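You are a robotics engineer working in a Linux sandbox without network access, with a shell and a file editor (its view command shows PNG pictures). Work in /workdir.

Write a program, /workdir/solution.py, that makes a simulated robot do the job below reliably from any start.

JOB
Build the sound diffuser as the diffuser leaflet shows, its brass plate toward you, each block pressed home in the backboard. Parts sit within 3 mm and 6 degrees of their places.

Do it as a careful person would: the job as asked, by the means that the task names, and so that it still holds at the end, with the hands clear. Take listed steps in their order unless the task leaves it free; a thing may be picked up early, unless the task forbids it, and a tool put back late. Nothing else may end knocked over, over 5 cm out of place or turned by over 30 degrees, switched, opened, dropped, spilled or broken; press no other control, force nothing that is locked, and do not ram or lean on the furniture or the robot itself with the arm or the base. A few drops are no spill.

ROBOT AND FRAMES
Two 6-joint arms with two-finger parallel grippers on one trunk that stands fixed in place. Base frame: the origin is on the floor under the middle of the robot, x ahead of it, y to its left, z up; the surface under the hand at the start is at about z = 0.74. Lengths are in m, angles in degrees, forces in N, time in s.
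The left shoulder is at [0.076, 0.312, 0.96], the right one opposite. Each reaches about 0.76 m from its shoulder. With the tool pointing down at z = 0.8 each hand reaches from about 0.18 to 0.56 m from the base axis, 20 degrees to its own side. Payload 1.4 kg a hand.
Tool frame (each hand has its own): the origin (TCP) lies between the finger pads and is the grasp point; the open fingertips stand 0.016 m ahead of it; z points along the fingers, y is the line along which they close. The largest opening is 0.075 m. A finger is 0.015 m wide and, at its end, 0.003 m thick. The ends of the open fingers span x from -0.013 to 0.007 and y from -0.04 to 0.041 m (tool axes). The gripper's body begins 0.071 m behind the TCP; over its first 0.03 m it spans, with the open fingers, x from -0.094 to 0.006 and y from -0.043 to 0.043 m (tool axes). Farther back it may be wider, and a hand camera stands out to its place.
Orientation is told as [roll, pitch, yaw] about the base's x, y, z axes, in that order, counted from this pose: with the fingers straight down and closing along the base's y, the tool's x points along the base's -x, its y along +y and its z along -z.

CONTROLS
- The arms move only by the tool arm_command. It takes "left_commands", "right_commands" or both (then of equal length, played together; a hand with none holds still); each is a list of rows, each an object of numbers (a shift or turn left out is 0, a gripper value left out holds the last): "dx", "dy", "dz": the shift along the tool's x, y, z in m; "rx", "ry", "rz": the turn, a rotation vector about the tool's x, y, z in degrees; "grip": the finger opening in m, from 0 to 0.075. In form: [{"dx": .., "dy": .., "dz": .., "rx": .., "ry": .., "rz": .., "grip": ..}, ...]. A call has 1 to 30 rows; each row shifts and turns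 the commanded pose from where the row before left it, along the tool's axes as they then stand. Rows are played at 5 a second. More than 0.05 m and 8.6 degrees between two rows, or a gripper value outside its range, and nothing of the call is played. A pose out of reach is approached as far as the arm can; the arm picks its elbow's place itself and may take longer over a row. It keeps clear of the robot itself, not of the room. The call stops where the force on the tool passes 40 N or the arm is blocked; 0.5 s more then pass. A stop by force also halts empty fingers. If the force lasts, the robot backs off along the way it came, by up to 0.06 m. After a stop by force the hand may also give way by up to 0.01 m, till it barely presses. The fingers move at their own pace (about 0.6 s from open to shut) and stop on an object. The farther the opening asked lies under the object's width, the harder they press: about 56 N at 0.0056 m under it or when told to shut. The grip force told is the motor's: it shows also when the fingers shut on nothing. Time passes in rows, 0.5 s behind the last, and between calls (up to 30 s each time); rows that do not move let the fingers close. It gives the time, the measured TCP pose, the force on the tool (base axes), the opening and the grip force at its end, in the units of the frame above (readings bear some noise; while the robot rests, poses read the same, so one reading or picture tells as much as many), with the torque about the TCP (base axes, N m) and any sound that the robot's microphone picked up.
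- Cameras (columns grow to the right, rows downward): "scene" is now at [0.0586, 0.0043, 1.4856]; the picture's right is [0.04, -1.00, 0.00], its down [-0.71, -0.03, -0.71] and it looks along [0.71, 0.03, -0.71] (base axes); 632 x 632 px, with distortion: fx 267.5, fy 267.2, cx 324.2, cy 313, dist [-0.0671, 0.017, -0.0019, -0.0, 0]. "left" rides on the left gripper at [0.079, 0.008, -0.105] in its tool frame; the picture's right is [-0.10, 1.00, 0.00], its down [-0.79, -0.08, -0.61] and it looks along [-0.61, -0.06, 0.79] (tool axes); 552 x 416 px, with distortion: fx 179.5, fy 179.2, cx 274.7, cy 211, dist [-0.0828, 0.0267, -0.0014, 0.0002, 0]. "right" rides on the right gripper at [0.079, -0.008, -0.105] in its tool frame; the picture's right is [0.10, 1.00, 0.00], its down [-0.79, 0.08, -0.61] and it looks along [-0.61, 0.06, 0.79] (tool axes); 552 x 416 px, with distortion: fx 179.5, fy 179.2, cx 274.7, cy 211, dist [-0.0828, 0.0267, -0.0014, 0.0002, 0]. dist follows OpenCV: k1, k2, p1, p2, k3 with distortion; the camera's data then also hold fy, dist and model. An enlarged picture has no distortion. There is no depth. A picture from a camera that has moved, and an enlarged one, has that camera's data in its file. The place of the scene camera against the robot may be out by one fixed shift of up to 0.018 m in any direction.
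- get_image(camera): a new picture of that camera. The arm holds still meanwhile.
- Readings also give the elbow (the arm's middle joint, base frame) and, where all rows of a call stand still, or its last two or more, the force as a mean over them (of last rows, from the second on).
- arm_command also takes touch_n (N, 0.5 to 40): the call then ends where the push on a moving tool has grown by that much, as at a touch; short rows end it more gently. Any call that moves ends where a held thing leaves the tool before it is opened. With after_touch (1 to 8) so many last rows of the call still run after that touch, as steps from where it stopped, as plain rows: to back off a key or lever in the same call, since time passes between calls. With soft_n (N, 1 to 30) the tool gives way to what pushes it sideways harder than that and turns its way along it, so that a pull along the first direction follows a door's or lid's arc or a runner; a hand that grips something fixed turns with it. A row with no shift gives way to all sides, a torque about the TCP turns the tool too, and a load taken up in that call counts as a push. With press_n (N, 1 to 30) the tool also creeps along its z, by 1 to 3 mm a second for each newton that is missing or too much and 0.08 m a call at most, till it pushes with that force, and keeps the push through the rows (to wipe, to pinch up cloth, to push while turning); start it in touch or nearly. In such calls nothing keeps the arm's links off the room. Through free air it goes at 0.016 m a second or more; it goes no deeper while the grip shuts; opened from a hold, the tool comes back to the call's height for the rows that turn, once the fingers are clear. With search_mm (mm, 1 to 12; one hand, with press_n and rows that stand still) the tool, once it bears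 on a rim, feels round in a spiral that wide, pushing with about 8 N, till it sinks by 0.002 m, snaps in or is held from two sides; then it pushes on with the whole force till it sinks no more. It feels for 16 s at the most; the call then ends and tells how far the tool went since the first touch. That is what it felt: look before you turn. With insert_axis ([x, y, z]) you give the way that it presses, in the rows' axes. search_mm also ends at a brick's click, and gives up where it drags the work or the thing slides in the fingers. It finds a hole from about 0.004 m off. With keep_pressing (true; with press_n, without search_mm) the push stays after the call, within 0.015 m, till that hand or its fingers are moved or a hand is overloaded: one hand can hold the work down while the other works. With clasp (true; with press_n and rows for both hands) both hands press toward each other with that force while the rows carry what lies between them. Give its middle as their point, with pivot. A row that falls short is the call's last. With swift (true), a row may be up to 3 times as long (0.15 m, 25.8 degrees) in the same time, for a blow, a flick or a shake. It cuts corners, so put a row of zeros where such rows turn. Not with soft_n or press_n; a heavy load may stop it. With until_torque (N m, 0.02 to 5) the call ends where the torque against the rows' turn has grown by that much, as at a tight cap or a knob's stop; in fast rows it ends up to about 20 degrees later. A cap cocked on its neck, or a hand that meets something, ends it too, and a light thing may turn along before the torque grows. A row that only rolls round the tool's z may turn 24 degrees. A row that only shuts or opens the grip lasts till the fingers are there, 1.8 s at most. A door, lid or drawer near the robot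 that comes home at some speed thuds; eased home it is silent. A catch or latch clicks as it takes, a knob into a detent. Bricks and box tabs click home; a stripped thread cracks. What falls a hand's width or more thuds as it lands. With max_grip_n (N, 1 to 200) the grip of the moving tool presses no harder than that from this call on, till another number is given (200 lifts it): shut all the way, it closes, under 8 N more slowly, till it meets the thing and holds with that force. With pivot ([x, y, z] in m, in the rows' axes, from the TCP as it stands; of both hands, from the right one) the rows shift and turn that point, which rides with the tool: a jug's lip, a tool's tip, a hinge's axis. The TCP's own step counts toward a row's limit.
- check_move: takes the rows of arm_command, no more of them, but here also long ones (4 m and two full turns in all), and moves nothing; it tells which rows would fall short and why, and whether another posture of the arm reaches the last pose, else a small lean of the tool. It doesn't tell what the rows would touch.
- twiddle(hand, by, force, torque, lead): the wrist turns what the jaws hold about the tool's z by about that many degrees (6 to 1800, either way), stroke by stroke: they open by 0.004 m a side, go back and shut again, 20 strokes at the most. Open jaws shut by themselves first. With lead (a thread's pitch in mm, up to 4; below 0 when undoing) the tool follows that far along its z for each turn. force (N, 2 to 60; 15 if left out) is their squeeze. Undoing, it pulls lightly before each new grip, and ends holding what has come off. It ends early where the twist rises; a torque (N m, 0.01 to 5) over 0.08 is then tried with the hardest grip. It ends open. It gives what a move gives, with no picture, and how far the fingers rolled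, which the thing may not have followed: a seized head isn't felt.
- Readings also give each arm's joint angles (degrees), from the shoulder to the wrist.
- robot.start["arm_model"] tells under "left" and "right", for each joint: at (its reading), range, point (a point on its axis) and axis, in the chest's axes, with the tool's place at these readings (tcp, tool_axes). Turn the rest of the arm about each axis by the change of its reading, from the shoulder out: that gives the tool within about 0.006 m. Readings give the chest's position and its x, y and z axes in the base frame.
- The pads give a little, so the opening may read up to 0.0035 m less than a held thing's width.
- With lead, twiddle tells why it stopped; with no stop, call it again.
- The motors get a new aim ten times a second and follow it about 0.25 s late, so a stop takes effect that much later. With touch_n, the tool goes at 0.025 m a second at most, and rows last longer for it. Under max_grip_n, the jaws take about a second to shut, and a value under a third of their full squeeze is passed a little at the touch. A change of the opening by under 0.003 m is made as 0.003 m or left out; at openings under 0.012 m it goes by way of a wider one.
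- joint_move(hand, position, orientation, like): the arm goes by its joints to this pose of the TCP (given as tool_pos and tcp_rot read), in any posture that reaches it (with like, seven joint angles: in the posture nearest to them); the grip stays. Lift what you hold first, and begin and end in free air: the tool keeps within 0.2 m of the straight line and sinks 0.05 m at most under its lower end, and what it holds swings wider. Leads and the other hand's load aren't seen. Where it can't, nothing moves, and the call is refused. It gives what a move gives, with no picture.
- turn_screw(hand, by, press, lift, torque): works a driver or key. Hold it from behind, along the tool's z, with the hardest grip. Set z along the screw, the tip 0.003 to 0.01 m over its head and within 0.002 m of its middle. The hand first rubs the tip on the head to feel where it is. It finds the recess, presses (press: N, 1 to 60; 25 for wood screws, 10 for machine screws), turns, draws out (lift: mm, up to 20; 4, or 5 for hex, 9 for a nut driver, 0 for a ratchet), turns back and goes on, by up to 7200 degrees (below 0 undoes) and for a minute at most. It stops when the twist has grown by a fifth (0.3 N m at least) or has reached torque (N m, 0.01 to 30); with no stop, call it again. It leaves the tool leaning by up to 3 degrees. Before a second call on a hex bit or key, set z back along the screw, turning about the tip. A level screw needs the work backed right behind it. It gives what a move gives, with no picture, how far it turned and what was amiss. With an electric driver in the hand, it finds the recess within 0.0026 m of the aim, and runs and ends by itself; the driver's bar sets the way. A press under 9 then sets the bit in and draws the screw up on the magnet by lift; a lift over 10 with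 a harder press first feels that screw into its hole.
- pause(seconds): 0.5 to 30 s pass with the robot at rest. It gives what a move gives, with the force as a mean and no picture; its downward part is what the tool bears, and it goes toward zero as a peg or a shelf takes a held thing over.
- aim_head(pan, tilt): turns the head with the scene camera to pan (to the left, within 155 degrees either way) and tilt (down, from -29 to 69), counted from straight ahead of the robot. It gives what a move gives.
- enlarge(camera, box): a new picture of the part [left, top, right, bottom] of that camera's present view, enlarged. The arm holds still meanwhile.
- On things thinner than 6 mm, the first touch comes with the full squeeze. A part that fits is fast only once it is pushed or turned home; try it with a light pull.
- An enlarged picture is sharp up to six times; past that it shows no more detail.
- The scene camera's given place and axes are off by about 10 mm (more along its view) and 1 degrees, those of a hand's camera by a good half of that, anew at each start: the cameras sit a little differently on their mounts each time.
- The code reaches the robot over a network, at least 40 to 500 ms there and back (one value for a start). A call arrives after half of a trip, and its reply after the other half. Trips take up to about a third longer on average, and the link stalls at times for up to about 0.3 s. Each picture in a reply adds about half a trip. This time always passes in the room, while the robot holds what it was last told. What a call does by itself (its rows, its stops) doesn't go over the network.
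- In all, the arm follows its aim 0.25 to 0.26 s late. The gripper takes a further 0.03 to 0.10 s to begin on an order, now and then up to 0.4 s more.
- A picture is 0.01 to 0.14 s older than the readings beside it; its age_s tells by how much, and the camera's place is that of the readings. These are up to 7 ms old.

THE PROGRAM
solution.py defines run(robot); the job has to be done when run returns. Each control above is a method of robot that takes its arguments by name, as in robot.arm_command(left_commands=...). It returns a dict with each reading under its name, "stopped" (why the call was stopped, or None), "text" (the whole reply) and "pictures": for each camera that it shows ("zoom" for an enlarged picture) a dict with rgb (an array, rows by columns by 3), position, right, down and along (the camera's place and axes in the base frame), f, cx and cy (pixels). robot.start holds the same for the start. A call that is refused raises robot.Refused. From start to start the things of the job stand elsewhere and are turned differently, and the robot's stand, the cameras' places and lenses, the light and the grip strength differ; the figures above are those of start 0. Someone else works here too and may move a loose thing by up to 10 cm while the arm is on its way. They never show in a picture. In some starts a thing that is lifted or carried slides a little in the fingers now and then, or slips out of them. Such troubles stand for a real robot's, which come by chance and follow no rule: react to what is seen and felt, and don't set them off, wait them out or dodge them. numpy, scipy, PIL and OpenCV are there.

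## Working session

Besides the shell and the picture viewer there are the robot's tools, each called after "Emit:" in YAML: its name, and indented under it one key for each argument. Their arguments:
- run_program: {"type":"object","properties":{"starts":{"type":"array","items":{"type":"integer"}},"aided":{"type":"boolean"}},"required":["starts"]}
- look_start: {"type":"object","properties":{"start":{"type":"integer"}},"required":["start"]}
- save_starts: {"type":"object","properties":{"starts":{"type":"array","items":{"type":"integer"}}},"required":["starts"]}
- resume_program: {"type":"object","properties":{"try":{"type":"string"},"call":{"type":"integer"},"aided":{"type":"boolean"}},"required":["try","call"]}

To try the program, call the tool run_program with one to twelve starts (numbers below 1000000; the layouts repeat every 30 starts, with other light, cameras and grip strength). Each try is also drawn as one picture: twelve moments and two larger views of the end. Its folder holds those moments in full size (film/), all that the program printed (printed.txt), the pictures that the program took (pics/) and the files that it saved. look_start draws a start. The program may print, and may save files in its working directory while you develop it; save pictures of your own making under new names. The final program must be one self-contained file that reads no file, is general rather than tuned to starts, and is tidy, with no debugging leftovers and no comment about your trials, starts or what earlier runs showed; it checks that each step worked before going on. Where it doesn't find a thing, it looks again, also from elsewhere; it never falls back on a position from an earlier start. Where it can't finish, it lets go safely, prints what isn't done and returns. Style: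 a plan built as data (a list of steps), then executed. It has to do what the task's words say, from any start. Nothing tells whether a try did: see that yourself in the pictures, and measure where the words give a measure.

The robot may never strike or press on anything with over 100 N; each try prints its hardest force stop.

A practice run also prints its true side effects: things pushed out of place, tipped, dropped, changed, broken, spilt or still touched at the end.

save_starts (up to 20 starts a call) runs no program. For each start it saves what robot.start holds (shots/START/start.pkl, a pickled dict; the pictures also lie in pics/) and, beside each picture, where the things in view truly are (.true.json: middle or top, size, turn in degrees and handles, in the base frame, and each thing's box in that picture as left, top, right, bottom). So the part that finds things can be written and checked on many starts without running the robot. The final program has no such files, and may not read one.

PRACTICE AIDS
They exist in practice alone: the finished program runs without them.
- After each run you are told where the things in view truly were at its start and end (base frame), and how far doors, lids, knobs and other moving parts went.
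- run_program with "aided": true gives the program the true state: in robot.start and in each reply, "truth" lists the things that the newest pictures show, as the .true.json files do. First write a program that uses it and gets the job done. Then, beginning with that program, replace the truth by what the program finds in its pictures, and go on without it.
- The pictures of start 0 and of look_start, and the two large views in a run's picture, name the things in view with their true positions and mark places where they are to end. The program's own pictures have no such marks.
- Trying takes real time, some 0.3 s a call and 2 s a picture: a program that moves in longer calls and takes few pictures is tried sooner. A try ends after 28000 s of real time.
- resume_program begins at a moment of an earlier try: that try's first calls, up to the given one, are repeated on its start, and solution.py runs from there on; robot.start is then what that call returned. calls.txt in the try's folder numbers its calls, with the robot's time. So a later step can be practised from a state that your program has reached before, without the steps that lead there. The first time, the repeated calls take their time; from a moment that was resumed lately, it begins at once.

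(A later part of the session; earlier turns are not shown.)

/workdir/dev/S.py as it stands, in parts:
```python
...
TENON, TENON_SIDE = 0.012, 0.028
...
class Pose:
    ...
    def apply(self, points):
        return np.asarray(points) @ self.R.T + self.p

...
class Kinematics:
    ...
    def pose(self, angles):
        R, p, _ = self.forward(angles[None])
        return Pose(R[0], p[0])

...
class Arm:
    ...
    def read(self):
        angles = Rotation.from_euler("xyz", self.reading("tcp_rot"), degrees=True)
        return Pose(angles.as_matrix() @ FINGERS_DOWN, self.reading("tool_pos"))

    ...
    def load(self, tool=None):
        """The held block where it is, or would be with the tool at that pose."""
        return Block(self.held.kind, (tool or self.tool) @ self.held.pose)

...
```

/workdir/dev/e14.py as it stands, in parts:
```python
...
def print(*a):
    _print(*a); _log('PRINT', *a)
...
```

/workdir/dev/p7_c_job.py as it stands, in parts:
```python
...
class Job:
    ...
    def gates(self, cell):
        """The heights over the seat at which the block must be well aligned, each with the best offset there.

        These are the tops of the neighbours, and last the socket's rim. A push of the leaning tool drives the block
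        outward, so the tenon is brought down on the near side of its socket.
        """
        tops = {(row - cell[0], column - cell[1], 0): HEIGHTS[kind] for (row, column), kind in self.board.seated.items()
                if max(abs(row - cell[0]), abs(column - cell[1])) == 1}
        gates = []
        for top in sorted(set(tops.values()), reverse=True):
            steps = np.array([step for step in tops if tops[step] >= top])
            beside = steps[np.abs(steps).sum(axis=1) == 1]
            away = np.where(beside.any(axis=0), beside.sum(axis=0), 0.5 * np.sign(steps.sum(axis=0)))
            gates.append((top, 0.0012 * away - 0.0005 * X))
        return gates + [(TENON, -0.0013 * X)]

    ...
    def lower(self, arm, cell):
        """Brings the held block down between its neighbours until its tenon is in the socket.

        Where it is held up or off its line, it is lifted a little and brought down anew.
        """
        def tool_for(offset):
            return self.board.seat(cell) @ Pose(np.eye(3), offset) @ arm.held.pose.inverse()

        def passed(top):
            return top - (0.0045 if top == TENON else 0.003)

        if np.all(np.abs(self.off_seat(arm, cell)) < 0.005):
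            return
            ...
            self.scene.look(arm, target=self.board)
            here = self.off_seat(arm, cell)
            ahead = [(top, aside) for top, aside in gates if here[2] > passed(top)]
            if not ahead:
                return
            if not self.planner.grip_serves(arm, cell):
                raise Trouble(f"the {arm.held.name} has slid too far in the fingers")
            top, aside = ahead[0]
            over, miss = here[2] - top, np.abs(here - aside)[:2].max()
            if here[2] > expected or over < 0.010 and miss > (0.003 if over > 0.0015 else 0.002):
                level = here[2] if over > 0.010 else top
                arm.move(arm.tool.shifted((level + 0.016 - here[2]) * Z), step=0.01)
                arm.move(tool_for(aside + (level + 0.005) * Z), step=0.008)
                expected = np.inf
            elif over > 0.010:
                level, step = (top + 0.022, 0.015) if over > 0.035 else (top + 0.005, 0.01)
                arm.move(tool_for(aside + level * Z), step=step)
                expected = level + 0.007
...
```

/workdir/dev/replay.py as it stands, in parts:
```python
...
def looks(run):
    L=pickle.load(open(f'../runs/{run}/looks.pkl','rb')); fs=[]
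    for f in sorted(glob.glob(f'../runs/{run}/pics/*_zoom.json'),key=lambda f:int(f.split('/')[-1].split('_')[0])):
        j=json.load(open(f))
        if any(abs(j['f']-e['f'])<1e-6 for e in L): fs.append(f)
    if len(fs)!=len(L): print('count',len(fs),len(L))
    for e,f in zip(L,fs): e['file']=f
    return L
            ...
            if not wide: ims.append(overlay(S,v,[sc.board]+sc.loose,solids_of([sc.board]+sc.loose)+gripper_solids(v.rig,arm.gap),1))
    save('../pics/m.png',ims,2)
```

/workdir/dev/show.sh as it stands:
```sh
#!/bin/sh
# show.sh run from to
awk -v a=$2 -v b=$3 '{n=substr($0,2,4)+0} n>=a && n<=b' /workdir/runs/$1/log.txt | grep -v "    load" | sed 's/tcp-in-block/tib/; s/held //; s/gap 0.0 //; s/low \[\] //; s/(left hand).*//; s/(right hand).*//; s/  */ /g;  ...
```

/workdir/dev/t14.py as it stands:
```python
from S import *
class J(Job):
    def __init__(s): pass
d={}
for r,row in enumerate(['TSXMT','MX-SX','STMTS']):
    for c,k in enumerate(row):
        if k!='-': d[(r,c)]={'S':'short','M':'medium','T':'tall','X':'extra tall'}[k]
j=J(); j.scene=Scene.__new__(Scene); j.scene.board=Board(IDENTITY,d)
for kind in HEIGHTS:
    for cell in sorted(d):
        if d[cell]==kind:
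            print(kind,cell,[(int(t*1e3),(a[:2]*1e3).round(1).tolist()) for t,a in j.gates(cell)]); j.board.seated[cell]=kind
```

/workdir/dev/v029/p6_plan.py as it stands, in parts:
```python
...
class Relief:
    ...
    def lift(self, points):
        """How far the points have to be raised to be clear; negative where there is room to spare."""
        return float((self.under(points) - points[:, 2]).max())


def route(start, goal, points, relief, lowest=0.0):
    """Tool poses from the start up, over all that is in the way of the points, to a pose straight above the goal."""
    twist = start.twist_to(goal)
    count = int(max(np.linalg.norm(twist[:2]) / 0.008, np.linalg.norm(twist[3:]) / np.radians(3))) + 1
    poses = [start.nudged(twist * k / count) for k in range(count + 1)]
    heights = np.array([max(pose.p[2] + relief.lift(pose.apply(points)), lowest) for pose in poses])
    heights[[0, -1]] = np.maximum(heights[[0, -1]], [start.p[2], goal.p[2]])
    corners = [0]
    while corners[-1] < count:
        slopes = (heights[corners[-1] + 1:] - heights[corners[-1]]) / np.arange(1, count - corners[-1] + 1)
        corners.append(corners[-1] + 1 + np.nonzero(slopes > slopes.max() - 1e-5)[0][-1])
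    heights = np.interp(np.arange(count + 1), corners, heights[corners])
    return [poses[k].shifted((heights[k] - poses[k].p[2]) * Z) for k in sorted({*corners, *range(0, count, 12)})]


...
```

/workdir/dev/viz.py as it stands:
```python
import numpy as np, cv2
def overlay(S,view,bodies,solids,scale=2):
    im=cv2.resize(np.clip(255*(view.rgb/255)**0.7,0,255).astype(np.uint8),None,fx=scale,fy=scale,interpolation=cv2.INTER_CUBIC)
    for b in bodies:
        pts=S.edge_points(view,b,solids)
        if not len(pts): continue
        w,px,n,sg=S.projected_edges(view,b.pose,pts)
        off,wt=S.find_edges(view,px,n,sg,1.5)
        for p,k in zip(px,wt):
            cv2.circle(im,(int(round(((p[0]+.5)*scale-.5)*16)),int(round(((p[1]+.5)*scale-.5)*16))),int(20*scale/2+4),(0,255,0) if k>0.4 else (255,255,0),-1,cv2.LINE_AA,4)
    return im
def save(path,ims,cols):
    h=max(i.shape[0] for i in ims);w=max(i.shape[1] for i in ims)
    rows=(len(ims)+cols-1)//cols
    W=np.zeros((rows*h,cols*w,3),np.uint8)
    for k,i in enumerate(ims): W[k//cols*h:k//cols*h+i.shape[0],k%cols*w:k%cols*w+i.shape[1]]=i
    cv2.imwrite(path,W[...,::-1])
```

```bash
cd /workdir; sed -n 52,57p runs/030_start35/calls.txt | cut -c1-600; for s in 27 28 29 30 31 32 33 34 35 36; do echo -n "$s: "; grep -A3 "choose ('short', (2, 0))" runs/030_start$s/log.txt | sed -n 3p | cut -c1-150;  grep "choose ('short', (1, 3))" runs/030_start$s/log.txt | cut -c40-140; done
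```

```text
52 94.7 s arm_command
53 95.9 s arm_command
54 98.4 s arm_command
55 102.6 s arm_command
56 103.0 s enlarge
57 107.0 s arm_command
27: [  52   81.5]   move left 1 to [497.  -73.4 897. ] miss [ 8.6 -6.2 14. ] F [-0.1  0.5 -0.3] gap 0.052 
0.2s left ('s', 511, 149, 762, 2) yaw 2 slant 40 z [0.64, 0.02, -0.77] tib [-5.  0. 23.] open 0.052 c
28: [  52   84.1] PRINT Seat the short block of row 3, column 1: the left hand ended far from where it was sent
0.2s left ('s', 589, 156, 762, -3) yaw -3 slant 35 z [0.57, -0.03, -0.82] tib [-5.  0. 23.] open 0.05
29: [  55  106.0]   move left 1 to [526.3 -80.1 897. ] miss [ 2.7 -2.   3.3] F [-1.5 -0.2 -1. ] gap 0.0521 
0.3s left ('s', 464, 218, 762, -2) yaw -2 slant 40 z [0.64, -0.02, -0.77] tib [-5.  0. 23.] open 0.05
30: [  51   76.9]   move left 1 to [497.7 -77.5 897. ] miss [ 3.8 -2.   2.4] F [-0.1  1.2 -0.4] gap 0.0519 
0.2s left ('s', 434, 222, 762, -1) yaw -1 slant 40 z [0.64, -0.02, -0.77] tib [-5.  0. 23.] open 0.05
31: [  51   79.8]   move left 1 to [520.6 -68.  897. ] miss [ 3.8 -2.7  4.8] F [-0.5 -0.6 -1.7] gap 0.0522 
0.3s left ('s', 531, 153, 762, 3) yaw 3 slant 45 z [0.71, 0.03, -0.71] tib [-5.  0. 23.] open 0.052 c
32: [  64  105.3]   move left 1 to [501.6 -61.4 897. ] miss [ 6.8 -5.8  8. ] F [-0.3 -0.1  0.4] gap 0.0522 
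0.2s left ('s', 432, 237, 762, 0) yaw -0 slant 40 z [0.64, -0.0, -0.77] tib [-5.  0. 23.] open 0.052 
33: [  56   94.6]   move left 1 to [502.2 -87.2 897. ] miss [ 4.6 -2.2  2.2] F [-0.1  0.2 -1. ] gap 0.052 
0.3s left ('s', 433, 209, 762, -1) yaw -1 slant 40 z [0.64, -0.01, -0.77] tib [-5.  0. 23.] open 0.05
34: [  57   95.3] PRINT Seat the short block of row 3, column 1: the left hand ended far from where it was sent
0.2s left ('s', 616, 157, 762, -6) yaw -6 slant 35 z [0.57, -0.06, -0.82] tib [-5.  0. 23.] open 0.05
35: [  54   98.4] PRINT Seat the short block of row 3, column 1: the left hand ended far from where it was sent
0.2s left ('s', 594, 157, 762, -6) yaw -6 slant 35 z [0.57, -0.06, -0.82] tib [-5.  0. 23.] open 0.05
36: [  53   92.7] PRINT Seat the short block of row 3, column 1: the left hand ended far from where it was sent
0.2s left ('s', 609, 135, 762, -4) yaw -4 slant 35 z [0.57, -0.04, -0.82] tib [-5.  0. 23.] open 0.05
```

```bash
cd /workdir/dev; python3 - <<'E'
import pickle,numpy as np
np.set_printoptions(precision=1,suppress=True,linewidth=200)
for s,ns in ((27,(48,52,53)),(32,(64,65)),(30,(51,)),(35,(49,55,57,59)),(28,(47,54,55))):
    for m in pickle.load(open(f'../runs/030_start{s}/moves.pkl','rb')):
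        if m['n'] in ns: print(s,m['n'],'before',np.degrees(m['before']),'after',np.degrees(m['after']),'aim-after',np.degrees(m['aimed']-m['after']),'miss',m['miss']*1e3)
E
cd ..; dev/show.sh 030_start28 50 60 200
```

```text
27 52 before [ 43.7  64.8  51.6  34.2 116.3  40.3] after [ 43.5  63.3  29.8  54.2 116.2  39.9] aim-after [-0.2 -1.9  1.4  1.7  0.  -0.4] miss [ 8.6 -6.2 14. ]
27 53 before [ 43.5  63.3  29.8  54.2 116.2  39.9] after [ 12.4  14.3 110.   27.8  94.6  12.6] aim-after [-0.4 -1.4  1.2  0.8 -0.7 -0.8] miss [ 0.9 -1.  -0. ]
32 64 before [ 45.9  63.3  54.1  30.4 120.4  38.9] after [ 45.9  61.   34.8  49.8 120.6  38.7] aim-after [ 0.4 -2.2  0.9  1.7  0.7  0.2] miss [ 6.8 -5.8  8. ]
32 65 before [ 45.9  61.   34.8  49.8 120.6  38.7] after [19.8 43.8 63.1 53.2 99.1 20.8] aim-after [ 0.  -2.3 -0.   0.8 -0.7 -0.8] miss [ 3.7  2.3 -5.4]
30 51 before [ 45.8  61.3  57.6  27.8 117.6  37.2] after [ 45.7  57.2  42.6  45.8 117.9  36.9] aim-after [ 0.2 -1.5 -1.3  2.1  0.8 -0.7] miss [ 3.8 -2.   2.4]
35 49 before [ 44.4  62.3  50.3  37.1 112.8  37.2] after [ 44.2  63.1  51.4  34.9 113.2  37. ] aim-after [-0.4  1.3  1.  -1.1  0.1 -0.6] miss [ 0.3 -0.6  1. ]
35 55 before [ 44.6  59.7  30.3  56.2 113.1  37.1] after [-19.8 -14.  114.1  54.7  83.9 -19.9] aim-after [-0.7  0.6 -1.2  1.  -2.2 -0.8] miss [-0.5 -0.6 -6.7]
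35 57 before [-19.8 -14.  114.1  54.7  83.9 -19.9] after [ 21.6  28.3  93.2  22.9 102.8  16. ] aim-after [ 0.2  1.  -1.9 -0.4  0.2  1.2] miss [-2.   1.8 -7.1]
35 59 before [ 21.5  28.3  93.   22.9 103.   16.1] after [ 21.3  36.1 101.9   6.6 102.7  16.5] aim-after [-0.2  0.9 -0.1 -0.3 -1.   0.9] miss [-3.8  5.3 -7.7]
28 55 before [-20.9 -10.4 106.7  58.9  85.3 -19.6] after [ 21.8  26.   93.   22.7 101.1  21.5] aim-after [ 0.2  1.3 -1.2 -1.   0.7  0.7] miss [-0.3 -3.7  6.9]
[50 81.3] push 1 [0. 0. 0.] F [0.2 1.3 2. ] T [0.2 2.6 -0.3] off [0.1 0.7 3.6] rot [-0.5 -0.6 0.4] tib [-5.2 0.2 23. ]
[51 82.3] grip 0.052 0.0519 0.1 F [-0.1 -0.4 1.3]
[51 82.3] choose ('short', (2, 0)) 0.2s left ('s', 509, 153, 762, 3) yaw 3 slant 20 z [0.34, 0.02, -0.94] tib [-5. 0. 23.] open 0.052 cost 3.3 near None
[51 82.3] pick
[52 84.1] PRINT Seat the short block of row 3, column 1: the left hand ended far from where it was sent
[52 84.1] regroup
[53 88.3] PRINT Seat the short block of row 3, column 1: the left hand ended far from where it was sent
[53 88.3] regroup
[54 88.3] survey 0.3s board [502.4 -27.5 772. ] 1.5 [('t', 442, -285, 762, -3), ('e', 504, -359, 762, 8), ('e', 507, 227, 762, 5), ('e', 587, 229, 762, 3), ('t', 521, -284, 762, -6), ('m', 429, 150, 7
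[54 88.3] search_by_hand
[54 88.3] choose ('short', (2, 0)) 0.2s left ('s', 509, 153, 762, 3) yaw 3 slant 35 z [0.57, 0.03, -0.82] tib [-5. 0. 23.] open 0.052 cost 4.6 near None
[54 88.3] pick
[55 92.1] move left 4 to [503.9 152.5 897. ] miss [-0.3 -3.7 6.9] F [-3.8 1.2 0.3] gap 0.0519 
[56 92.1] look left 0.3s sup 0.92 n 360 err [-11.2 -4.1 0.5] [-0.2 -0.1 -0. ] 
[57 94.5] move left 1 to [503.4 152.3 812.7] miss [-1.8 0.8 0.6] F [0.3 -0.1 0.9] gap 0.0519 
[58 94.5] look left 0.3s sup 0.91 n 357 err [-11.1 -6.6 1.1] [-0.1 -0.4 -0.2] 
[59 96.4] move left 1 to [503.4 152.3 786. ] miss [-0.9 -0.3 -0.8] F [1.2 -0.4 0.7] gap 0.0519 
[60 97.9] grip 0.0 0.039 53.5 F [-1.4 0.4 2.3]
[60 97.9] lower
```

```bash
cd /workdir/dev; python3 - <<'E'
def sub(path, old, new):
    s=open(path).read(); assert s.count(old)==1,(path,old[:50],s.count(old)); open(path,'w').write(s.replace(old,new))
sub('p6_plan.py','''    """Tool poses from the start up, over all that is in the way of the points, to a pose straight above the goal."""
''','''    """Tool poses from the start up, over all that is in the way of the points, to a pose straight above the goal.

    Once clear of things, the route climbs on as it goes until it is at the lowest height that is asked for.
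    """
''')
sub('p6_plan.py','''    heights = np.array([max(pose.p[2] + relief.lift(pose.apply(points)), lowest) for pose in poses])
    heights[[0, -1]] = np.maximum(heights[[0, -1]], [start.p[2], goal.p[2]])
''','''    heights = np.array([pose.p[2] + relief.lift(pose.apply(points)) for pose in poses])
    heights[[0, -1]] = np.maximum(heights[[0, -1]], [start.p[2], goal.p[2]])
    climb = heights[0] + np.linspace(0, np.linalg.norm(twist[:2]), count + 1)
    heights = np.maximum(heights, np.minimum(climb, lowest))
''')
E
cd ..; for s in 28 34 36; do n=$(grep 'slipped out' runs/030_start$s/log.txt | head -1 | cut -c2-5); echo == $s; dev/show.sh 030_start$s $((n-1)) $((n+62)) 170 | grep -v ' move \| look \| push \| grip \|snap\|\] p[ir][ce]\|lower$\|search_by\|regroup$\|put_down$\|survey' | head -24; done
```

```text
== 28
[149 237.9] !! arm_command [] stopped in row 5: the thing left the tool; the commande
[149 237.9] PRINT Seat the medium block of row 3, column 3: the medium block has slipped out of the right hand
[155 242.9] find_loose 5.4s [('m', 'FALLEN', [509, -215, 770], [-0.04, -1.0, -0.0])]
[157 251.7] find_loose 1.8s [('m', 'FALLEN', [510, -215, 770], [-0.05, -1.0, -0.0])]
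[157 251.7] examine 2.1s ('m', 'FALLEN', [509, -215, 770], [-0.04, -1.0, -0.0]) -> ('m', 'FALLEN', [510, -215, 770], [-0.05, -1.0, -0.0]) 
[157 251.7] choose ('medium', (2, 2)) 5.8s right ('m', 'FALLEN', [510, -215, 770], [-0.05, -1.0, -0.0]) yaw 87 slant 5 z [0.0, 0.09, -1.0] tib [7. 0. 38.1] open 0.0559999
[163 269.6] place_for 27.1s ('m', 'FALLEN', [347, -152, 760], [-1.0, 0.0, 0.0]) yaw 0 slant 5 z [0.09, 0.0, -1.0] cost 10.7
[169 306.0] put at ('m', 'FALLEN', [347, -152, 760], [-1.0, 0.0, 0.0])
[172 308.9] find_loose 2.0s [('m', 'FALLEN', [348, -152, 760], [-1.0, -0.0, 0.0])]
[172 308.9] examine 2.3s ('m', 'FALLEN', [347, -152, 760], [-1.0, 0.0, 0.0]) -> ('m', 'FALLEN', [348, -152, 760], [-1.0, -0.0, 0.0]) 
[172 308.9] choose ('medium', (2, 2)) 5.1s right ('m', 'FALLEN', [348, -152, 760], [-1.0, -0.0, 0.0]) yaw 0 slant 45 z [0.71, 0.0, -0.71] tib [4.9 0. 17.4] open 0.0559999
[178 324.4] place_for 0.2s ('m', 345, -92, 752, -90) yaw -90 slant 38 z [0.0, 0.62, -0.78] cost 5.8
[180 327.1] !! arm_command ['heard: thud'] stopped in row 1: the thing left the tool; the commande
[180 327.1] PRINT Seat the medium block of row 3, column 3: the medium block has slipped out of the right hand
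[186 331.7] find_loose 4.7s [('m', 'FALLEN', [323, -138, 760], [-0.79, -0.61, -0.0])]
[188 339.9] find_loose 1.8s [('m', 'FALLEN', [324, -136, 760], [-0.79, -0.61, -0.0])]
[188 339.9] examine 2.1s ('m', 'FALLEN', [323, -138, 760], [-0.79, -0.61, -0.0]) -> ('m', 'FALLEN', [324, -136, 760], [-0.79, -0.61, -0.0]) 
[188 339.9] choose ('medium', (2, 2)) 4.8s right ('m', 'FALLEN', [324, -136, 760], [-0.79, -0.61, -0.0]) yaw 37 slant 45 z [0.56, 0.43, -0.71] tib [4.9 0. 17.4] open 0.05
[194 355.6] place_for 0.2s ('m', 344, -32, 752, 120) yaw 120 slant 38 z [0.31, -0.54, -0.78] cost 6.3
[200 366.2] put at ('m', 344, -32, 752, 120)
[203 372.9] find_loose 2.0s [('m', 350, -32, 752, 120)]
[203 372.9] examine 2.4s ('m', 344, -32, 752, 120) -> ('m', 350, -32, 752, 120) 
[203 372.9] choose ('medium', (2, 2)) 0.3s right ('m', 350, -32, 752, 120) yaw 30 slant 20 z [0.3, 0.17, -0.94] tib [-5. 0. 40.] open 0.052 cost 0.1 near None
== 34
[109 179.3] !! arm_command [] stopped in row 5: the thing left the tool; the commande
[109 179.3] PRINT Seat the medium block of row 1, column 4: the medium block has slipped out of the right hand
[115 185.4] find_loose 5.3s [('m', 'FALLEN', [548, -164, 770], [-1.0, 0.04, -0.0])]
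[117 194.8] find_loose 2.3s [('m', 'FALLEN', [549, -165, 770], [-1.0, 0.02, -0.0])]
[117 194.8] examine 2.7s ('m', 'FALLEN', [548, -164, 770], [-1.0, 0.04, -0.0]) -> ('m', 'FALLEN', [549, -165, 770], [-1.0, 0.02, -0.0]) 
[117 194.8] choose ('medium', (0, 3)) 12.0s right ('m', 534, -204, 762, -2) yaw 88 slant 15 z [0.01, 0.26, -0.97] tib [-1.8 0. 44.3] open 0.055999999999999994 cost 3.6 ne
[123 220.0] place_for 0.2s ('m', 364, -442, 752, 30) yaw 30 slant 15 z [0.23, 0.13, -0.97] cost 0.8
[129 230.9] put at ('m', 364, -442, 752, 30)
[132 234.5] find_loose 1.9s [('m', 362, -437, 752, 30)]
[132 234.5] examine 2.3s ('m', 364, -442, 752, 30) -> ('m', 362, -437, 752, 30) 
[132 234.5] choose ('medium', (0, 3)) 4.5s right ('m', 'FALLEN', [549, -164, 770], [-1.0, 0.04, -0.0]) yaw -2 slant 25 z [0.42, -0.01, -0.91] tib [19.9 0. 46.8] open 0.05
[138 250.9] place_for 0.1s ('m', 364, -82, 752, -90) yaw -90 slant 58 z [0.0, 0.85, -0.53] cost 7.5
[144 262.3] put at ('m', 364, -82, 752, -90)
[147 268.6] find_loose 1.9s [('m', 374, -82, 752, -1)]
[147 268.6] examine 2.2s ('m', 364, -82, 752, -90) -> ('m', 374, -82, 752, -1) 
[147 268.6] choose ('medium', (0, 3)) 0.4s right ('m', 374, -82, 752, -1) yaw -1 slant 25 z [0.42, -0.01, -0.91] tib [-5. 0. 40.] open 0.052 cost -0.1 near None
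[166 300.8] choose ('medium', (1, 0)) 0.3s left ('m', 455, 158, 762, 7) yaw 7 slant 20 z [0.34, 0.04, -0.94] tib [-5. 0. 40.] open 0.052 cost -0.9 near None
== 36
[222 373.9] !! arm_command [] stopped in row 9: the thing left the tool; the commande
[222 373.9] PRINT Seat the tall block of row 3, column 2: the tall block has slipped out of the right hand
[227 378.3] find_loose 5.2s [('t', 'FALLEN', [568, -249, 770], [0.81, -0.59, -0.0])]
[229 387.7] find_loose 1.9s [('t', 'FALLEN', [569, -247, 770], [0.81, -0.58, -0.0])]
[229 387.7] examine 2.2s ('t', 'FALLEN', [568, -249, 770], [0.81, -0.59, -0.0]) -> ('t', 'FALLEN', [569, -247, 770], [0.81, -0.58, -0.0]) 
[229 387.7] choose ('tall', (2, 1)) 4.2s right ('t', 'FALLEN', [569, -247, 770], [0.81, -0.58, -0.0]) yaw -36 slant 35 z [0.47, -0.33, -0.82] tib [-5.7 0. 33.5] open 0.05
[235 403.7] place_for 25.6s ('t', 'FALLEN', [361, -225, 760], [1.0, 0.0, 0.0]) yaw -0 slant 35 z [0.57, -0.0, -0.82] cost 7.6
[241 440.5] put at ('t', 'FALLEN', [361, -225, 760], [1.0, 0.0, 0.0])
[244 444.4] find_loose 1.8s [('t', 'FALLEN', [359, -225, 760], [1.0, 0.01, 0.0])]
[244 444.4] examine 2.1s ('t', 'FALLEN', [361, -225, 760], [1.0, 0.0, 0.0]) -> ('t', 'FALLEN', [359, -225, 760], [1.0, 0.01, 0.0]) 
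[244 444.4] choose ('tall', (2, 1)) 4.4s right ('t', 'FALLEN', [359, -225, 760], [1.0, 0.01, 0.0]) yaw 1 slant 25 z [-0.42, -0.01, -0.91] tib [-6.3 0. 40.5] open 0.055999
[250 459.5] place_for 0.3s ('t', 359, 15, 752, -30) yaw -30 slant 60 z [0.75, -0.43, -0.49] cost 5.6
[256 471.7] put at ('t', 359, 15, 752, -30)
[260 481.0] find_loose 1.9s [('t', 356, 17, 752, 60)]
[260 481.0] examine 2.1s ('t', 359, 15, 752, -30) -> ('t', 356, 17, 752, 60) 
[260 481.0] choose ('tall', (2, 1)) 0.3s left ('t', 356, 17, 752, 60) yaw -30 slant 30 z [0.43, -0.25, -0.87] tib [-5. 0. 73.] open 0.052 cost 1.9 near None
[283 519.9] choose ('tall', (2, 3)) 0.2s right ('t', 611, -300, 762, -4) yaw -4 slant 30 z [0.5, -0.04, -0.87] tib [-5. 0. 73.] open 0.052 cost 0.9 near None
```

```bash
cd /workdir; cat > dev/stat.py <<'E'
import sys,re,glob,numpy as np
for f in sorted(glob.glob(f'/workdir/runs/{sys.argv[1]}_start*/log.txt')):
    L=open(f).read().split('\n'); looks=[];pushes=[]; mode=None
    for l in L:
        w=l[14:].strip()
        if w=='lower': mode='l'; looks.append(0)
        elif w=='press': mode='p'; pushes.append(0)
        elif w in('pick','regroup','put_down'): mode=None
        elif mode=='l' and w.startswith('look'): looks[-1]+=1
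        elif mode=='p' and w.startswith('push 4'): pushes[-1]+=1
    sup=[float(x) for x in re.findall(r'look \w+ \S+ sup (\S+) n [1-9]',"\n".join(L))]
    chk=[float(l.split()[-1]) for l in L if '  check (' in l and l.split()[-1]!='None' and int(l.split()[-2])>=10]
    print(f.split('/')[-2],'looks',looks,'push>1',sum(p>1 for p in pushes),'minsup',min(sup),'minchk',min(chk or [9]),'LOAD',sum('LOAD' in l for l in L),'stops',sum('!!' in l and 'snap' not in l for l in L))
E
python3 dev/stat.py 029; python3 dev/stat.py 030
```

```text
029_start20 looks [3, 3, 3, 16, 6, 6, 5, 7, 7, 5, 6, 6, 6, 11, 7] push>1 0 minsup 0.8 minchk 0.53 LOAD 1 stops 0
029_start21 looks [3, 3, 3, 16, 4, 4, 4, 4, 7, 6, 6, 7, 6, 9, 8] push>1 2 minsup 0.81 minchk 0.59 LOAD 0 stops 0
029_start23 looks [4, 5, 3, 4, 5, 4, 4, 6, 6, 6, 6, 7, 9, 7] push>1 0 minsup 0.81 minchk 0.77 LOAD 0 stops 0
029_start24 looks [4, 3, 3, 3, 4, 5, 7, 7, 5, 8, 6, 6, 13, 8] push>1 0 minsup 0.78 minchk 0.81 LOAD 0 stops 0
029_start25 looks [3, 3, 3, 4, 5, 7, 3, 8, 5, 8, 6, 6, 9, 9] push>1 0 minsup 0.78 minchk 0.54 LOAD 1 stops 0
029_start26 looks [3, 3, 3, 4, 5, 4, 4, 6, 6, 6, 10, 13, 9, 10] push>1 0 minsup 0.79 minchk 0.7 LOAD 7 stops 0
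030_start27 looks [3, 3, 3, 4, 4, 6, 4, 7, 6, 6, 6, 6, 13, 9] push>1 1 minsup 0.77 minchk 0.8 LOAD 0 stops 0
030_start28 looks [3, 3, 3, 4, 4, 6, 0, 4, 8, 7, 6, 10, 6, 18, 9] push>1 0 minsup 0.77 minchk 0.72 LOAD 1 stops 2
030_start29 looks [4, 3, 3, 4, 5, 4, 4, 7, 6, 6, 6, 6, 14, 8] push>1 0 minsup 0.8 minchk 0.63 LOAD 1 stops 0
030_start30 looks [3, 3, 3, 4, 4, 4, 4, 6, 6, 6, 6, 8, 10, 8] push>1 0 minsup 0.8 minchk 0.45 LOAD 0 stops 0
030_start31 looks [3, 3, 3, 4, 5, 5, 5, 7, 7, 6, 6, 7, 13, 9] push>1 0 minsup 0.8 minchk 0.55 LOAD 0 stops 0
030_start32 looks [5, 5, 3, 4, 4, 5, 4, 6, 6, 6, 6, 6, 12, 8] push>1 1 minsup 0.79 minchk 0.67 LOAD 0 stops 0
030_start33 looks [4, 3, 3, 4, 5, 4, 5, 7, 6, 6, 8, 5, 11, 12] push>1 0 minsup 0.79 minchk 0.7 LOAD 0 stops 0
030_start34 looks [5, 3, 4, 4, 0, 4, 5, 4, 7, 6, 6, 8, 6, 23, 8] push>1 0 minsup 0.78 minchk 0.76 LOAD 0 stops 1
030_start35 looks [4, 3, 6, 4, 4, 4, 4, 12, 8, 14, 6, 6, 11, 8] push>1 0 minsup 0.8 minchk 0.81 LOAD 0 stops 0
030_start36 looks [3, 3, 3, 4, 4, 5, 4, 9, 6, 0, 6, 6, 8, 13, 8] push>1 0 minsup 0.79 minchk 0.57 LOAD 0 stops 1
```

```bash
cd /workdir; n=$(grep "choose ('extra tall', (1, 1))" runs/030_start34/log.txt | tail -1 | cut -c2-5); dev/show.sh 030_start34 $((n+7)) $((n+66)) 200 | sed 's/err \[[^]]*\] \[[^]]*\]//; s/ to \[[^]]*\]//; s/gap [0-9.]* //; s/0.[0-9]s sup//; s/^\[\([0-9]*\) [0-9.]*\]/\1/; s/left //; s/right //'
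```

```text
346 grip 0.0 0.0394 54.9 F [-1.3 0.8 2.7]
346 lower
347 move 1 miss [-0.1 0.7 -1.9] F [-0.8 0.7 -3. ] off [47.5 173.4 2.1] rot [0.2 0.2 2. ] tib [-5.4 0. 92.7]
348 move 4 miss [-1.5 -2.8 3.2] F [-3.6 3. -3.2] off [-1.2 -3.6 128.9] rot [-0.5 -0.2 -0.3] tib [-5.4 0. 92.7]
349 look  0.82 n 247  off [-4.7 -2.7 126.5] rot [-0.1 0.3 -0.5] tib [-4.6 0.3 93.4]
350 move 1 miss [-2.8 0.4 -4.5] F [2. -2.8 0.4] off [-5.2 2. 100.5] rot [0.6 0.8 -0. ] tib [-4.6 0.3 93.4]
351 look  0.85 n 247  off [-3.4 -3. 103.7] rot [-0.3 0.5 -0.6] tib [-4.6 0.4 93.4]
352 move 1 miss [1.4 -1.3 6.5] F [-2.7 2.8 -1.6] off [-0.8 -5.4 122.5] rot [-0.9 -0.2 -0.6] tib [-4.6 0.4 93.4]
353 move 1 miss [-0.9 -1.5 -0.6] F [1.4 -3.5 1.1] off [-2.4 -0.6 104.4] rot [0.2 0.2 -0.3] tib [-4.6 0.4 93.4]
354 look  0.86 n 252  off [-0.4 -1.5 108. ] rot [-0.2 -0.1 -0.5] tib [-4.7 0.4 93.4]
355 move 1 miss [0.2 -0.6 -1.5] F [3.2 -2.9 -0.1] off [-1.3 0.1 90.5] rot [0. 0.3 -0.3] tib [-4.7 0.4 93.4]
356 look  0.86 n 248  off [-1. 0.3 90.9] rot [0.1 0.3 -0.3] tib [-4.7 0.4 93.4]
357 move 1 miss [-0.4 -1.5 0.5] F [2.5 -1.4 -0.4] off [0.3 -1.9 80.5] rot [-0.3 -0. 0. ] tib [-4.7 0.4 93.4]
358 look  0.88 n 236  off [1.4 -0.9 78.4] rot [-0.1 0. -0.1] tib [-4.7 0.4 93.4]
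359 move 1 miss [-0.3 -0.8 -0.3] F [2.7 -2.5 -0.2] off [0.1 -0.7 66.6] rot [0. 0.2 -0.2] tib [-4.7 0.4 93.4]
360 look  0.88 n 244  off [0.4 -0.5 66.9] rot [0.1 0.3 -0. ] tib [-4.2 0.5 93.4]
361 move 1 miss [0.2 -0.9 0.6] F [0.5 -0.8 -0.4] off [1.4 -2.5 55.7] rot [-0.3 -0.3 0.1] tib [-4.2 0.5 93.4]
362 look  0.88 n 255  off [2.7 -1.4 55.9] rot [-0.1 -0.2 0.1] tib [-4. 0.5 93.3]
363 move 1 miss [-0.3 0.2 -1.4] F [0.7 -0.7 -1. ] off [0.5 -0.7 40.6] rot [0.2 -0. 0.1] tib [-4. 0.5 93.3]
364 look  0.87 n 280  off [1.1 -0.3 41.4] rot [-0.1 0.1 0.1] tib [-3.8 0.5 93.2]
365 move 1 miss [-0.3 -0.8 2.5] F [0.3 -0.5 0.8] off [-0.6 -2.6 32.5] rot [-0.4 -0.2 0. ] tib [-3.8 0.5 93.2]
366 look  0.86 n 298  off [1.2 -0.8 32.3] rot [-0.2 -0.2 0.1] tib [-3.6 0.6 93.1]
367 move 1 miss [0.6 0.1 7.1] F [-0.7 0.5 5. ] off [0.8 -1. 24.2] rot [0.1 -0.4 0.1] tib [-3.6 0.6 93.1]
368 look  0.86 n 300  off [0.9 -0.6 25. ] rot [0.2 -0.4 0.1] tib [-3.4 0.7 93.1]
369 move 1 miss [0.4 1.9 0.8] F [0.1 -0.5 -2.8] off [1.2 1.5 41.8] rot [0.3 -0.4 0.3] tib [-3.4 0.7 93.1]
370 move 1 miss [-1.5 -0. -1.3] F [-0.5 0.2 0. ] off [-2.1 -0.7 28.7] rot [0.3 0. -0. ] tib [-3.4 0.7 93.1]
371 look  0.86 n 298  off [-0.8 0.6 28.2] rot [0.6 0.2 -0. ] tib [-3.2 0.7 93.1]
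372 move 1 miss [1.6 1.5 6.9] F [-2.4 -0.2 7.8] off [1.6 0.3 23.9] rot [-0. -0.3 0.2] tib [-3.2 0.7 93.1]
373 look  0.86 n 299  off [0.3 -1.2 25. ] rot [0.2 -0.3 -0.1] tib [-3.2 0.8 93. ]
374 move 1 miss [-0.5 -0.8 0.2] F [0.7 0.9 -1.9] off [-0. -2. 41.2] rot [0.2 -0.4 -0.1] tib [-3.2 0.8 93. ]
375 move 1 miss [0.4 1.1 0.1] F [-0.6 -0.9 -0.1] off [0.1 0.4 30.1] rot [0.3 -0.1 0.2] tib [-3.2 0.8 93. ]
376 look  0.86 n 300  off [0.3 -1. 30.5] rot [0.3 -0.1 -0.1] tib [-3.2 0.7 93. ]
377 move 1 miss [0.1 0.1 7.1] F [-2.9 0.5 7.5] off [0. -0.9 24.1] rot [0.1 -0.3 0. ] tib [-3.2 0.7 93. ]
378 look  0.86 n 299  off [0.3 -0.7 25. ] rot [0.2 -0.3 -0. ] tib [-3.2 0.8 93. ]
379 move 1 miss [0. -1.5 1.5] F [0.9 0.1 -1.3] off [0.5 -2.3 42.5] rot [0.2 -0.5 -0. ] tib [-3.2 0.8 93. ]
380 move 1 miss [0.7 1.2 0.6] F [-0.5 0.4 -0.6] off [0.3 0.5 30.6] rot [0.3 -0.1 0.2] tib [-3.2 0.8 93. ]
381 look  0.86 n 299  off [0.6 -0.6 31.1] rot [0.3 -0.1 -0. ] tib [-3.3 0.7 93. ]
382 move 1 miss [0.8 -0.2 7.1] F [-1.3 -0.4 7.8] off [0.6 -1.2 24.1] rot [0.1 -0.2 0. ] tib [-3.3 0.7 93. ]
383 look  0.86 n 301  off [0.7 -0.7 25.2] rot [0.3 -0.2 0. ] tib [-3.2 0.8 93. ]
384 move 1 miss [0.1 -1.5 2.7] F [-0.9 0.1 -1.8] off [1.2 -2.4 43.7] rot [0.2 -0.4 -0.1] tib [-3.2 0.8 93. ]
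385 move 1 miss [0.4 1.7 -2.2] F [0.5 -0.7 -0.2] off [-0.2 1. 27.8] rot [0.3 0. 0.2] tib [-3.2 0.8 93. ]
386 look  0.87 n 300  off [0.1 -0.3 28.1] rot [0.4 0. 0. ] tib [-3.2 0.8 93. ]
387 move 1 miss [0.3 -0. 6.6] F [-1.7 0. 7.8] off [0.1 -0.6 23.6] rot [0.4 -0.2 -0. ] tib [-3.2 0.8 93. ]
388 look  0.85 n 296  off [0.1 -0.1 25.2] rot [0.3 -0.1 -0. ] tib [-3.2 0.7 93. ]
389 move 1 miss [-0.1 -1. 2.6] F [0.2 1.1 -2.9] off [0.2 -1.1 43.6] rot [0.3 -0.2 0. ] tib [-3.2 0.7 93. ]
390 move 1 miss [0.7 1.5 -0.7] F [-0.2 -1.1 0.5] off [0.5 0.6 29.3] rot [0.2 -0.2 0.2] tib [-3.2 0.7 93. ]
391 look  0.86 n 300  off [0.4 -0.1 29.3] rot [0.4 -0.1 0. ] tib [-3.2 0.7 93. ]
392 move 1 miss [1. -1.3 6.8] F [-2.1 0.7 6.9] off [0.7 -2.5 23.8] rot [0. -0.1 -0. ] tib [-3.2 0.7 93. ]
393 look  0.86 n 301  off [1.2 -1.7 25.1] rot [0.2 -0.1 -0.1] tib [-3.2 0.7 93. ]
394 move 1 miss [0.7 -1.4 4.8] F [-0.1 0. -1.8] off [2.3 -3.2 45.8] rot [0.1 -0.4 -0.1] tib [-3.2 0.7 93. ]
395 move 1 miss [0.2 1.5 -2.8] F [1.8 -2.4 -0.6] off [-0.6 0.8 27.2] rot [0.3 0.2 0.1] tib [-3.2 0.7 93. ]
396 look  0.87 n 298  off [-0.5 -0.3 25.4] rot [0.4 0.2 0. ] tib [-3.2 0.8 93. ]
397 move 1 miss [-0.1 -1. -0.2] F [1.6 -1.4 -0.9] off [-0.7 -2.3 16.8] rot [-0. 0. -0.1] tib [-3.2 0.8 93. ]
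398 look  0.86 n 302  off [-0.2 -2. 17.8] rot [-0.1 -0.1 -0.1] tib [-3.2 0.8 92.9]
399 move 1 miss [0.1 -1.7 4.5] F [-1.8 -1.4 5.4] off [-1. -2. 8.5] rot [-0.2 -0.1 -0.1] tib [-3.2 0.8 92.9]
400 push 6 [0. 0. -3.] F [0.1 0. 3.3] T [-0.4 0.1 -0.4] off [-6.8 -2.2 -2.1] rot [-0.1 1.1 -0.3] tib [-3.2 0.8 92.9]
401 look  0.87 n 329  off [-2.8 -1.2 1.7] rot [-0.2 0.3 -0.1] tib [-3.2 0.8 93.1]
401 press
402 !! arm_command ['heard: snap'] 
402 push 4 [0.4 -0.3 -4. ] F [-0.8 0.1 5.6] T [0.7 -0.7 -0.1] off [-1.7 -2.2 -1.3] rot [-0.5 0.1 -0. ] tib [-3.2 0.8 93.1]
403 push 1 [0. 0. 0.] F [0.1 0. 1.9] T [0.6 0. -0.1] off [0.2 -1.6 1.6] rot [-0.4 -0.3 0.1] tib [-3.2 0.8 93.1]
404 grip 0.052 0.0524 0.1 F [-1.2 0.5 -0.8]
404 choose ('extra tall', (1, 4)) 0.2s ('e', 513, -354, 762, 6) yaw 6 slant 25 z [0.42, 0.05, -0.91] tib [-5. 0. 90.] open 0.052 cost -0.6 near None
404 pick
405 move 1 miss [2.5 -2.2 0.8] F [-0.1 -0.6 -1. ] 
```

```bash
cd /workdir; cat > dev/seq.py <<'E'
import sys,re,glob,numpy as np
# compact sequences of look offsets for long insertions
for f in sorted(glob.glob(f'/workdir/runs/{sys.argv[1]}_start*/log.txt')):
    seq=None; name=''
    for l in open(f):
        w=l[14:].strip()
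        if w.startswith('choose'): name=w[7:30]
        if w=='lower': seq=[]
        elif seq is not None and w.startswith('look'):
            v=[float(x) for x in re.search(r'off \[([^]]*)\]',w).group(1).split()]; seq.append(f'{v[0]:.1f},{v[1]:.1f},{v[2]:.0f}')
        elif seq is not None and w.startswith('push 6'): seq.append('STIR')
        elif seq is not None and (w=='press' or w=='regroup'):
            z=[float(s.split(',')[2]) for s in seq if s!='STIR']
            ups=sum(b>a-1 for a,b in zip(z,z[1:]))
            if ups>=int(sys.argv[2]): print(f.split('/')[-2][-2:],name,ups,' '.join(seq))
            seq=None
E
python3 dev/seq.py 030 2; grep -c 'push 6' runs/030_start*/log.txt | cut -d: -f2 | xargs
```

```text
27 ('extra tall', (1, 1))  2 -0.1,-1.7,129 -5.2,2.2,101 0.0,1.4,108 -0.1,0.7,95 2.1,0.6,81 2.0,0.2,69 3.0,-1.0,55 3.8,0.5,44 2.4,0.4,32 2.6,0.0,25 1.7,0.6,32 -0.4,0.6,17 0.3,-1.0,7
28 ('tall', (2, 3)) 0.2s r 2 0.2,-0.7,76 0.4,-1.5,57 1.4,-0.8,44 0.8,-3.3,29 1.4,-1.2,32 0.4,-1.1,31 2.4,0.3,25 0.3,-0.8,31 0.3,-0.5,19 STIR -0.5,0.2,2
28 ('extra tall', (1, 1))  4 -2.2,-4.0,128 -7.2,-0.3,98 -1.1,-0.8,104 2.2,-1.5,94 2.8,-1.7,82 2.7,-0.4,67 4.1,-1.8,57 2.5,-0.7,54 2.3,-1.2,43 2.3,-0.5,31 2.3,-0.3,25 2.3,-1.6,32 1.3,-0.9,25 0.8,-1.8,30 1.7,-2.5,25 0.0,-1.4,30 1.2,-1.5,17 STIR -0.7,-0.7,2
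29 ('extra tall', (1, 1))  2 -3.4,-2.5,128 -3.5,-2.9,104 -2.1,-0.7,104 0.5,-0.6,88 5.5,-2.5,84 2.1,-1.6,81 0.5,-1.2,66 1.0,-0.5,55 1.5,-1.5,42 0.8,-1.5,28 0.7,-1.6,25 1.8,-2.9,34 0.2,-2.5,20 -1.3,-1.4,6
30 ('extra tall', (0, 2))  2 -3.2,-0.7,70 -4.3,2.2,48 -2.6,4.7,50 -1.1,2.4,53 0.8,1.2,44 1.6,0.8,30 0.3,0.1,17 0.1,-0.5,6
31 ('extra tall', (1, 1))  2 -4.0,-2.3,129 -5.8,-2.0,104 1.8,0.1,108 0.6,1.9,91 1.9,1.5,80 -0.0,2.0,67 2.8,-0.4,56 2.4,0.4,44 2.5,0.1,31 2.2,-0.3,26 1.0,0.0,30 1.7,-1.5,19 0.1,-0.8,7
33 ('extra tall', (1, 4))  3 -2.6,3.1,101 -5.2,1.2,74 -3.7,1.4,76 -1.6,0.4,84 -1.7,0.4,69 -0.6,0.7,57 -1.5,0.6,44 -0.7,0.8,29 2.4,-1.4,18 0.2,-3.5,16 -1.4,-1.9,16 0.7,0.6,6
34 ('extra tall', (1, 1))  7 -4.7,-2.7,126 -3.4,-3.0,104 -0.4,-1.5,108 -1.0,0.3,91 1.4,-0.9,78 0.4,-0.5,67 2.7,-1.4,56 1.1,-0.3,41 1.2,-0.8,32 0.9,-0.6,25 -0.8,0.6,28 0.3,-1.2,25 0.3,-1.0,30 0.3,-0.7,25 0.6,-0.6,31 0.7,-0.7,25 0.1,-0.3,28 0.1,-0.1,25 0.4,-0.1,29 1.2,-1.7,25 -0.5,-0.3,25 -0.2,-2.0,18 STIR -2.8,-1.2,2
35 ('short', (2, 0)) 0.2s  2 0.1,0.6,29 -2.0,3.2,14 0.8,0.7,18 STIR 2.4,-0.1,12 -0.2,0.9,17 STIR -0.8,0.4,2
35 ('tall', (0, 0)) 0.5s l 4 -3.6,-2.8,76 -1.4,-1.7,55 -1.0,-1.3,50 -1.7,2.4,50 -3.2,2.9,50 -0.1,0.9,52 0.5,0.3,41 0.8,1.2,29 1.7,1.6,19 -1.4,3.6,12 -1.3,2.2,14 0.4,-0.1,6
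35 ('tall', (2, 1)) 0.4s r 4 -1.9,0.5,77 -1.4,0.1,53 0.3,1.9,42 -3.1,1.9,29 -1.5,3.0,26 -1.7,2.6,30 -1.2,2.8,26 -0.6,2.4,31 -0.5,2.4,26 -1.3,2.0,29 0.0,2.7,26 -3.0,-0.8,27 -0.2,-1.3,16 STIR -0.9,-0.3,2
7 12 7 9 7 8 5 9 7 6
```

```bash
cd /workdir/dev; python3 - <<'E'
def sub(path, old, new):
    s=open(path).read(); assert s.count(old)==1,(path,old[:50],s.count(old)); open(path,'w').write(s.replace(old,new))
sub('p7_c_job.py','if tops[step] >= top])','if tops[step] == top])')
sub('p7_c_job.py','''            over, miss = here[2] - top, np.abs(here - aside)[:2].max()
            if here[2] > expected or over''','''            over, miss, held_up = here[2] - top, np.abs(here - aside)[:2].max(), here[2] > expected
            if held_up and top != TENON:
                aside[:] = np.clip(1.5 * aside, -0.003, 0.003)
            if held_up or over''')
sub('p7_c_job.py','''        Where it is held up or off its line, it is lifted a little and brought down anew.
''','''        Where it is off its line or held up, it is lifted a little and brought down anew, wider of what held it.
''')
E
./build.sh tail.py; python3 t14.py; cd ..; dev/show.sh 028_start5 236 330 200 | grep -v ' move \| look \| push \| grip \|snap\|\] p[ir][ce]\|lower$\|regroup$\|put_down$' | head -30
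```

```text
short (0, 1) [(12, [-1.3, -0.0])]
short (1, 3) [(12, [-1.3, -0.0])]
short (2, 0) [(12, [-1.3, -0.0])]
short (2, 4) [(25, [-1.1, -0.6]), (12, [-1.3, -0.0])]
medium (0, 3) [(25, [0.7, 0.0]), (12, [-1.3, -0.0])]
medium (1, 0) [(25, [0.7, 0.6]), (12, [-1.3, -0.0])]
medium (2, 2) [(25, [-1.1, 0.6]), (12, [-1.3, -0.0])]
tall (0, 0) [(50, [0.7, 0.0]), (25, [-0.5, 1.2]), (12, [-1.3, -0.0])]
tall (0, 4) [(50, [-0.5, -1.2]), (25, [0.1, -0.6]), (12, [-1.3, -0.0])]
tall (2, 1) [(50, [-1.1, 1.2]), (25, [-0.5, -1.2]), (12, [-1.3, -0.0])]
tall (2, 3) [(50, [-0.5, -1.2]), (25, [-1.7, 1.2]), (12, [-1.3, -0.0])]
extra tall (0, 2) [(50, [-0.5, 1.2]), (25, [0.1, -1.2]), (12, [-1.3, -0.0])]
extra tall (1, 1) [(100, [-1.1, 0.6]), (75, [0.7, -0.6]), (50, [0.1, -1.2]), (25, [-1.7, -0.6]), (12, [-1.3, -0.0])]
extra tall (1, 4) [(75, [-1.7, -0.6]), (50, [-1.1, -0.6]), (25, [0.7, -1.2]), (12, [-1.3, -0.0])]
[236 454.1] INJECT drop
[237 456.3] PRINT Seat the extra tall block of row 2, column 2: injected drop
[239 459.9] ODD extra tall block [0.586, 0.109, 0.785] yaw -99.0 tilt 67
[239 459.9] ODD short block [0.532, 0.155, 0.768] yaw -67.0 tilt 0
[239 459.9] ODD short block [0.661, 0.083, 0.769] yaw -94.0 tilt 0
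[241 459.9] find_loose 3.6s []
[243 459.9] find_loose 3.8s []
[243 459.9] survey 7.8s board [538.9 -42.5 772. ] -0.1 [('e', 530, -373, 762, 7), ('m', 471, 138, 762, 7), ('t', 549, -298, 762, 82), ('s', 551, 137, 762, 2), ('t', 531, 288, 762, 1), ('s', 470, -224,
[243 459.9] search_by_hand
[245 472.5] find_loose 1.4s []
[247 477.4] find_loose 1.3s []
[250 484.6] find_loose 1.4s []
[252 489.5] find_loose 1.2s []
[253 493.2] choose ('extra tall', (1, 1)) 0.2s right ('e', 530, -373, 762, 7) yaw 7 slant 40 z [0.64, 0.07, -0.77] tib [-5. 0. 90.] open 0.052 cost 4.0 near None
[275 534.7] PRINT The diffuser is built.
```

```bash
cd /workdir/dev; python3 - <<'E'
from replay import *
L=looks('028_start5'); fs=[e['file'] for e in L if e['n'] in (245,247)]; print(fs)
k=int(fs[0].split('/')[-1].split('_')[0])
al=sorted(glob.glob('../runs/028_start5/pics/*_zoom.json'),key=lambda f:int(f.split('/')[-1].split('_')[0]))
i=al.index(fs[0]); sel=al[i-4:i-3]+fs; print(sel)
ims=[cv2.imread(f[:-5]+'.png')[...,::-1] for f in sel]
ims=[np.clip(255*(im/255)**.75,0,255).astype(np.uint8) for im in ims]
ims[0]=ims[0][100:517]
save('../pics/m.png',ims,3)
E
```

```text
['../runs/028_start5/pics/282_zoom.json', '../runs/028_start5/pics/285_zoom.json']
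['../runs/028_start5/pics/277_zoom.json', '../runs/028_start5/pics/282_zoom.json', '../runs/028_start5/pics/285_zoom.json']
```

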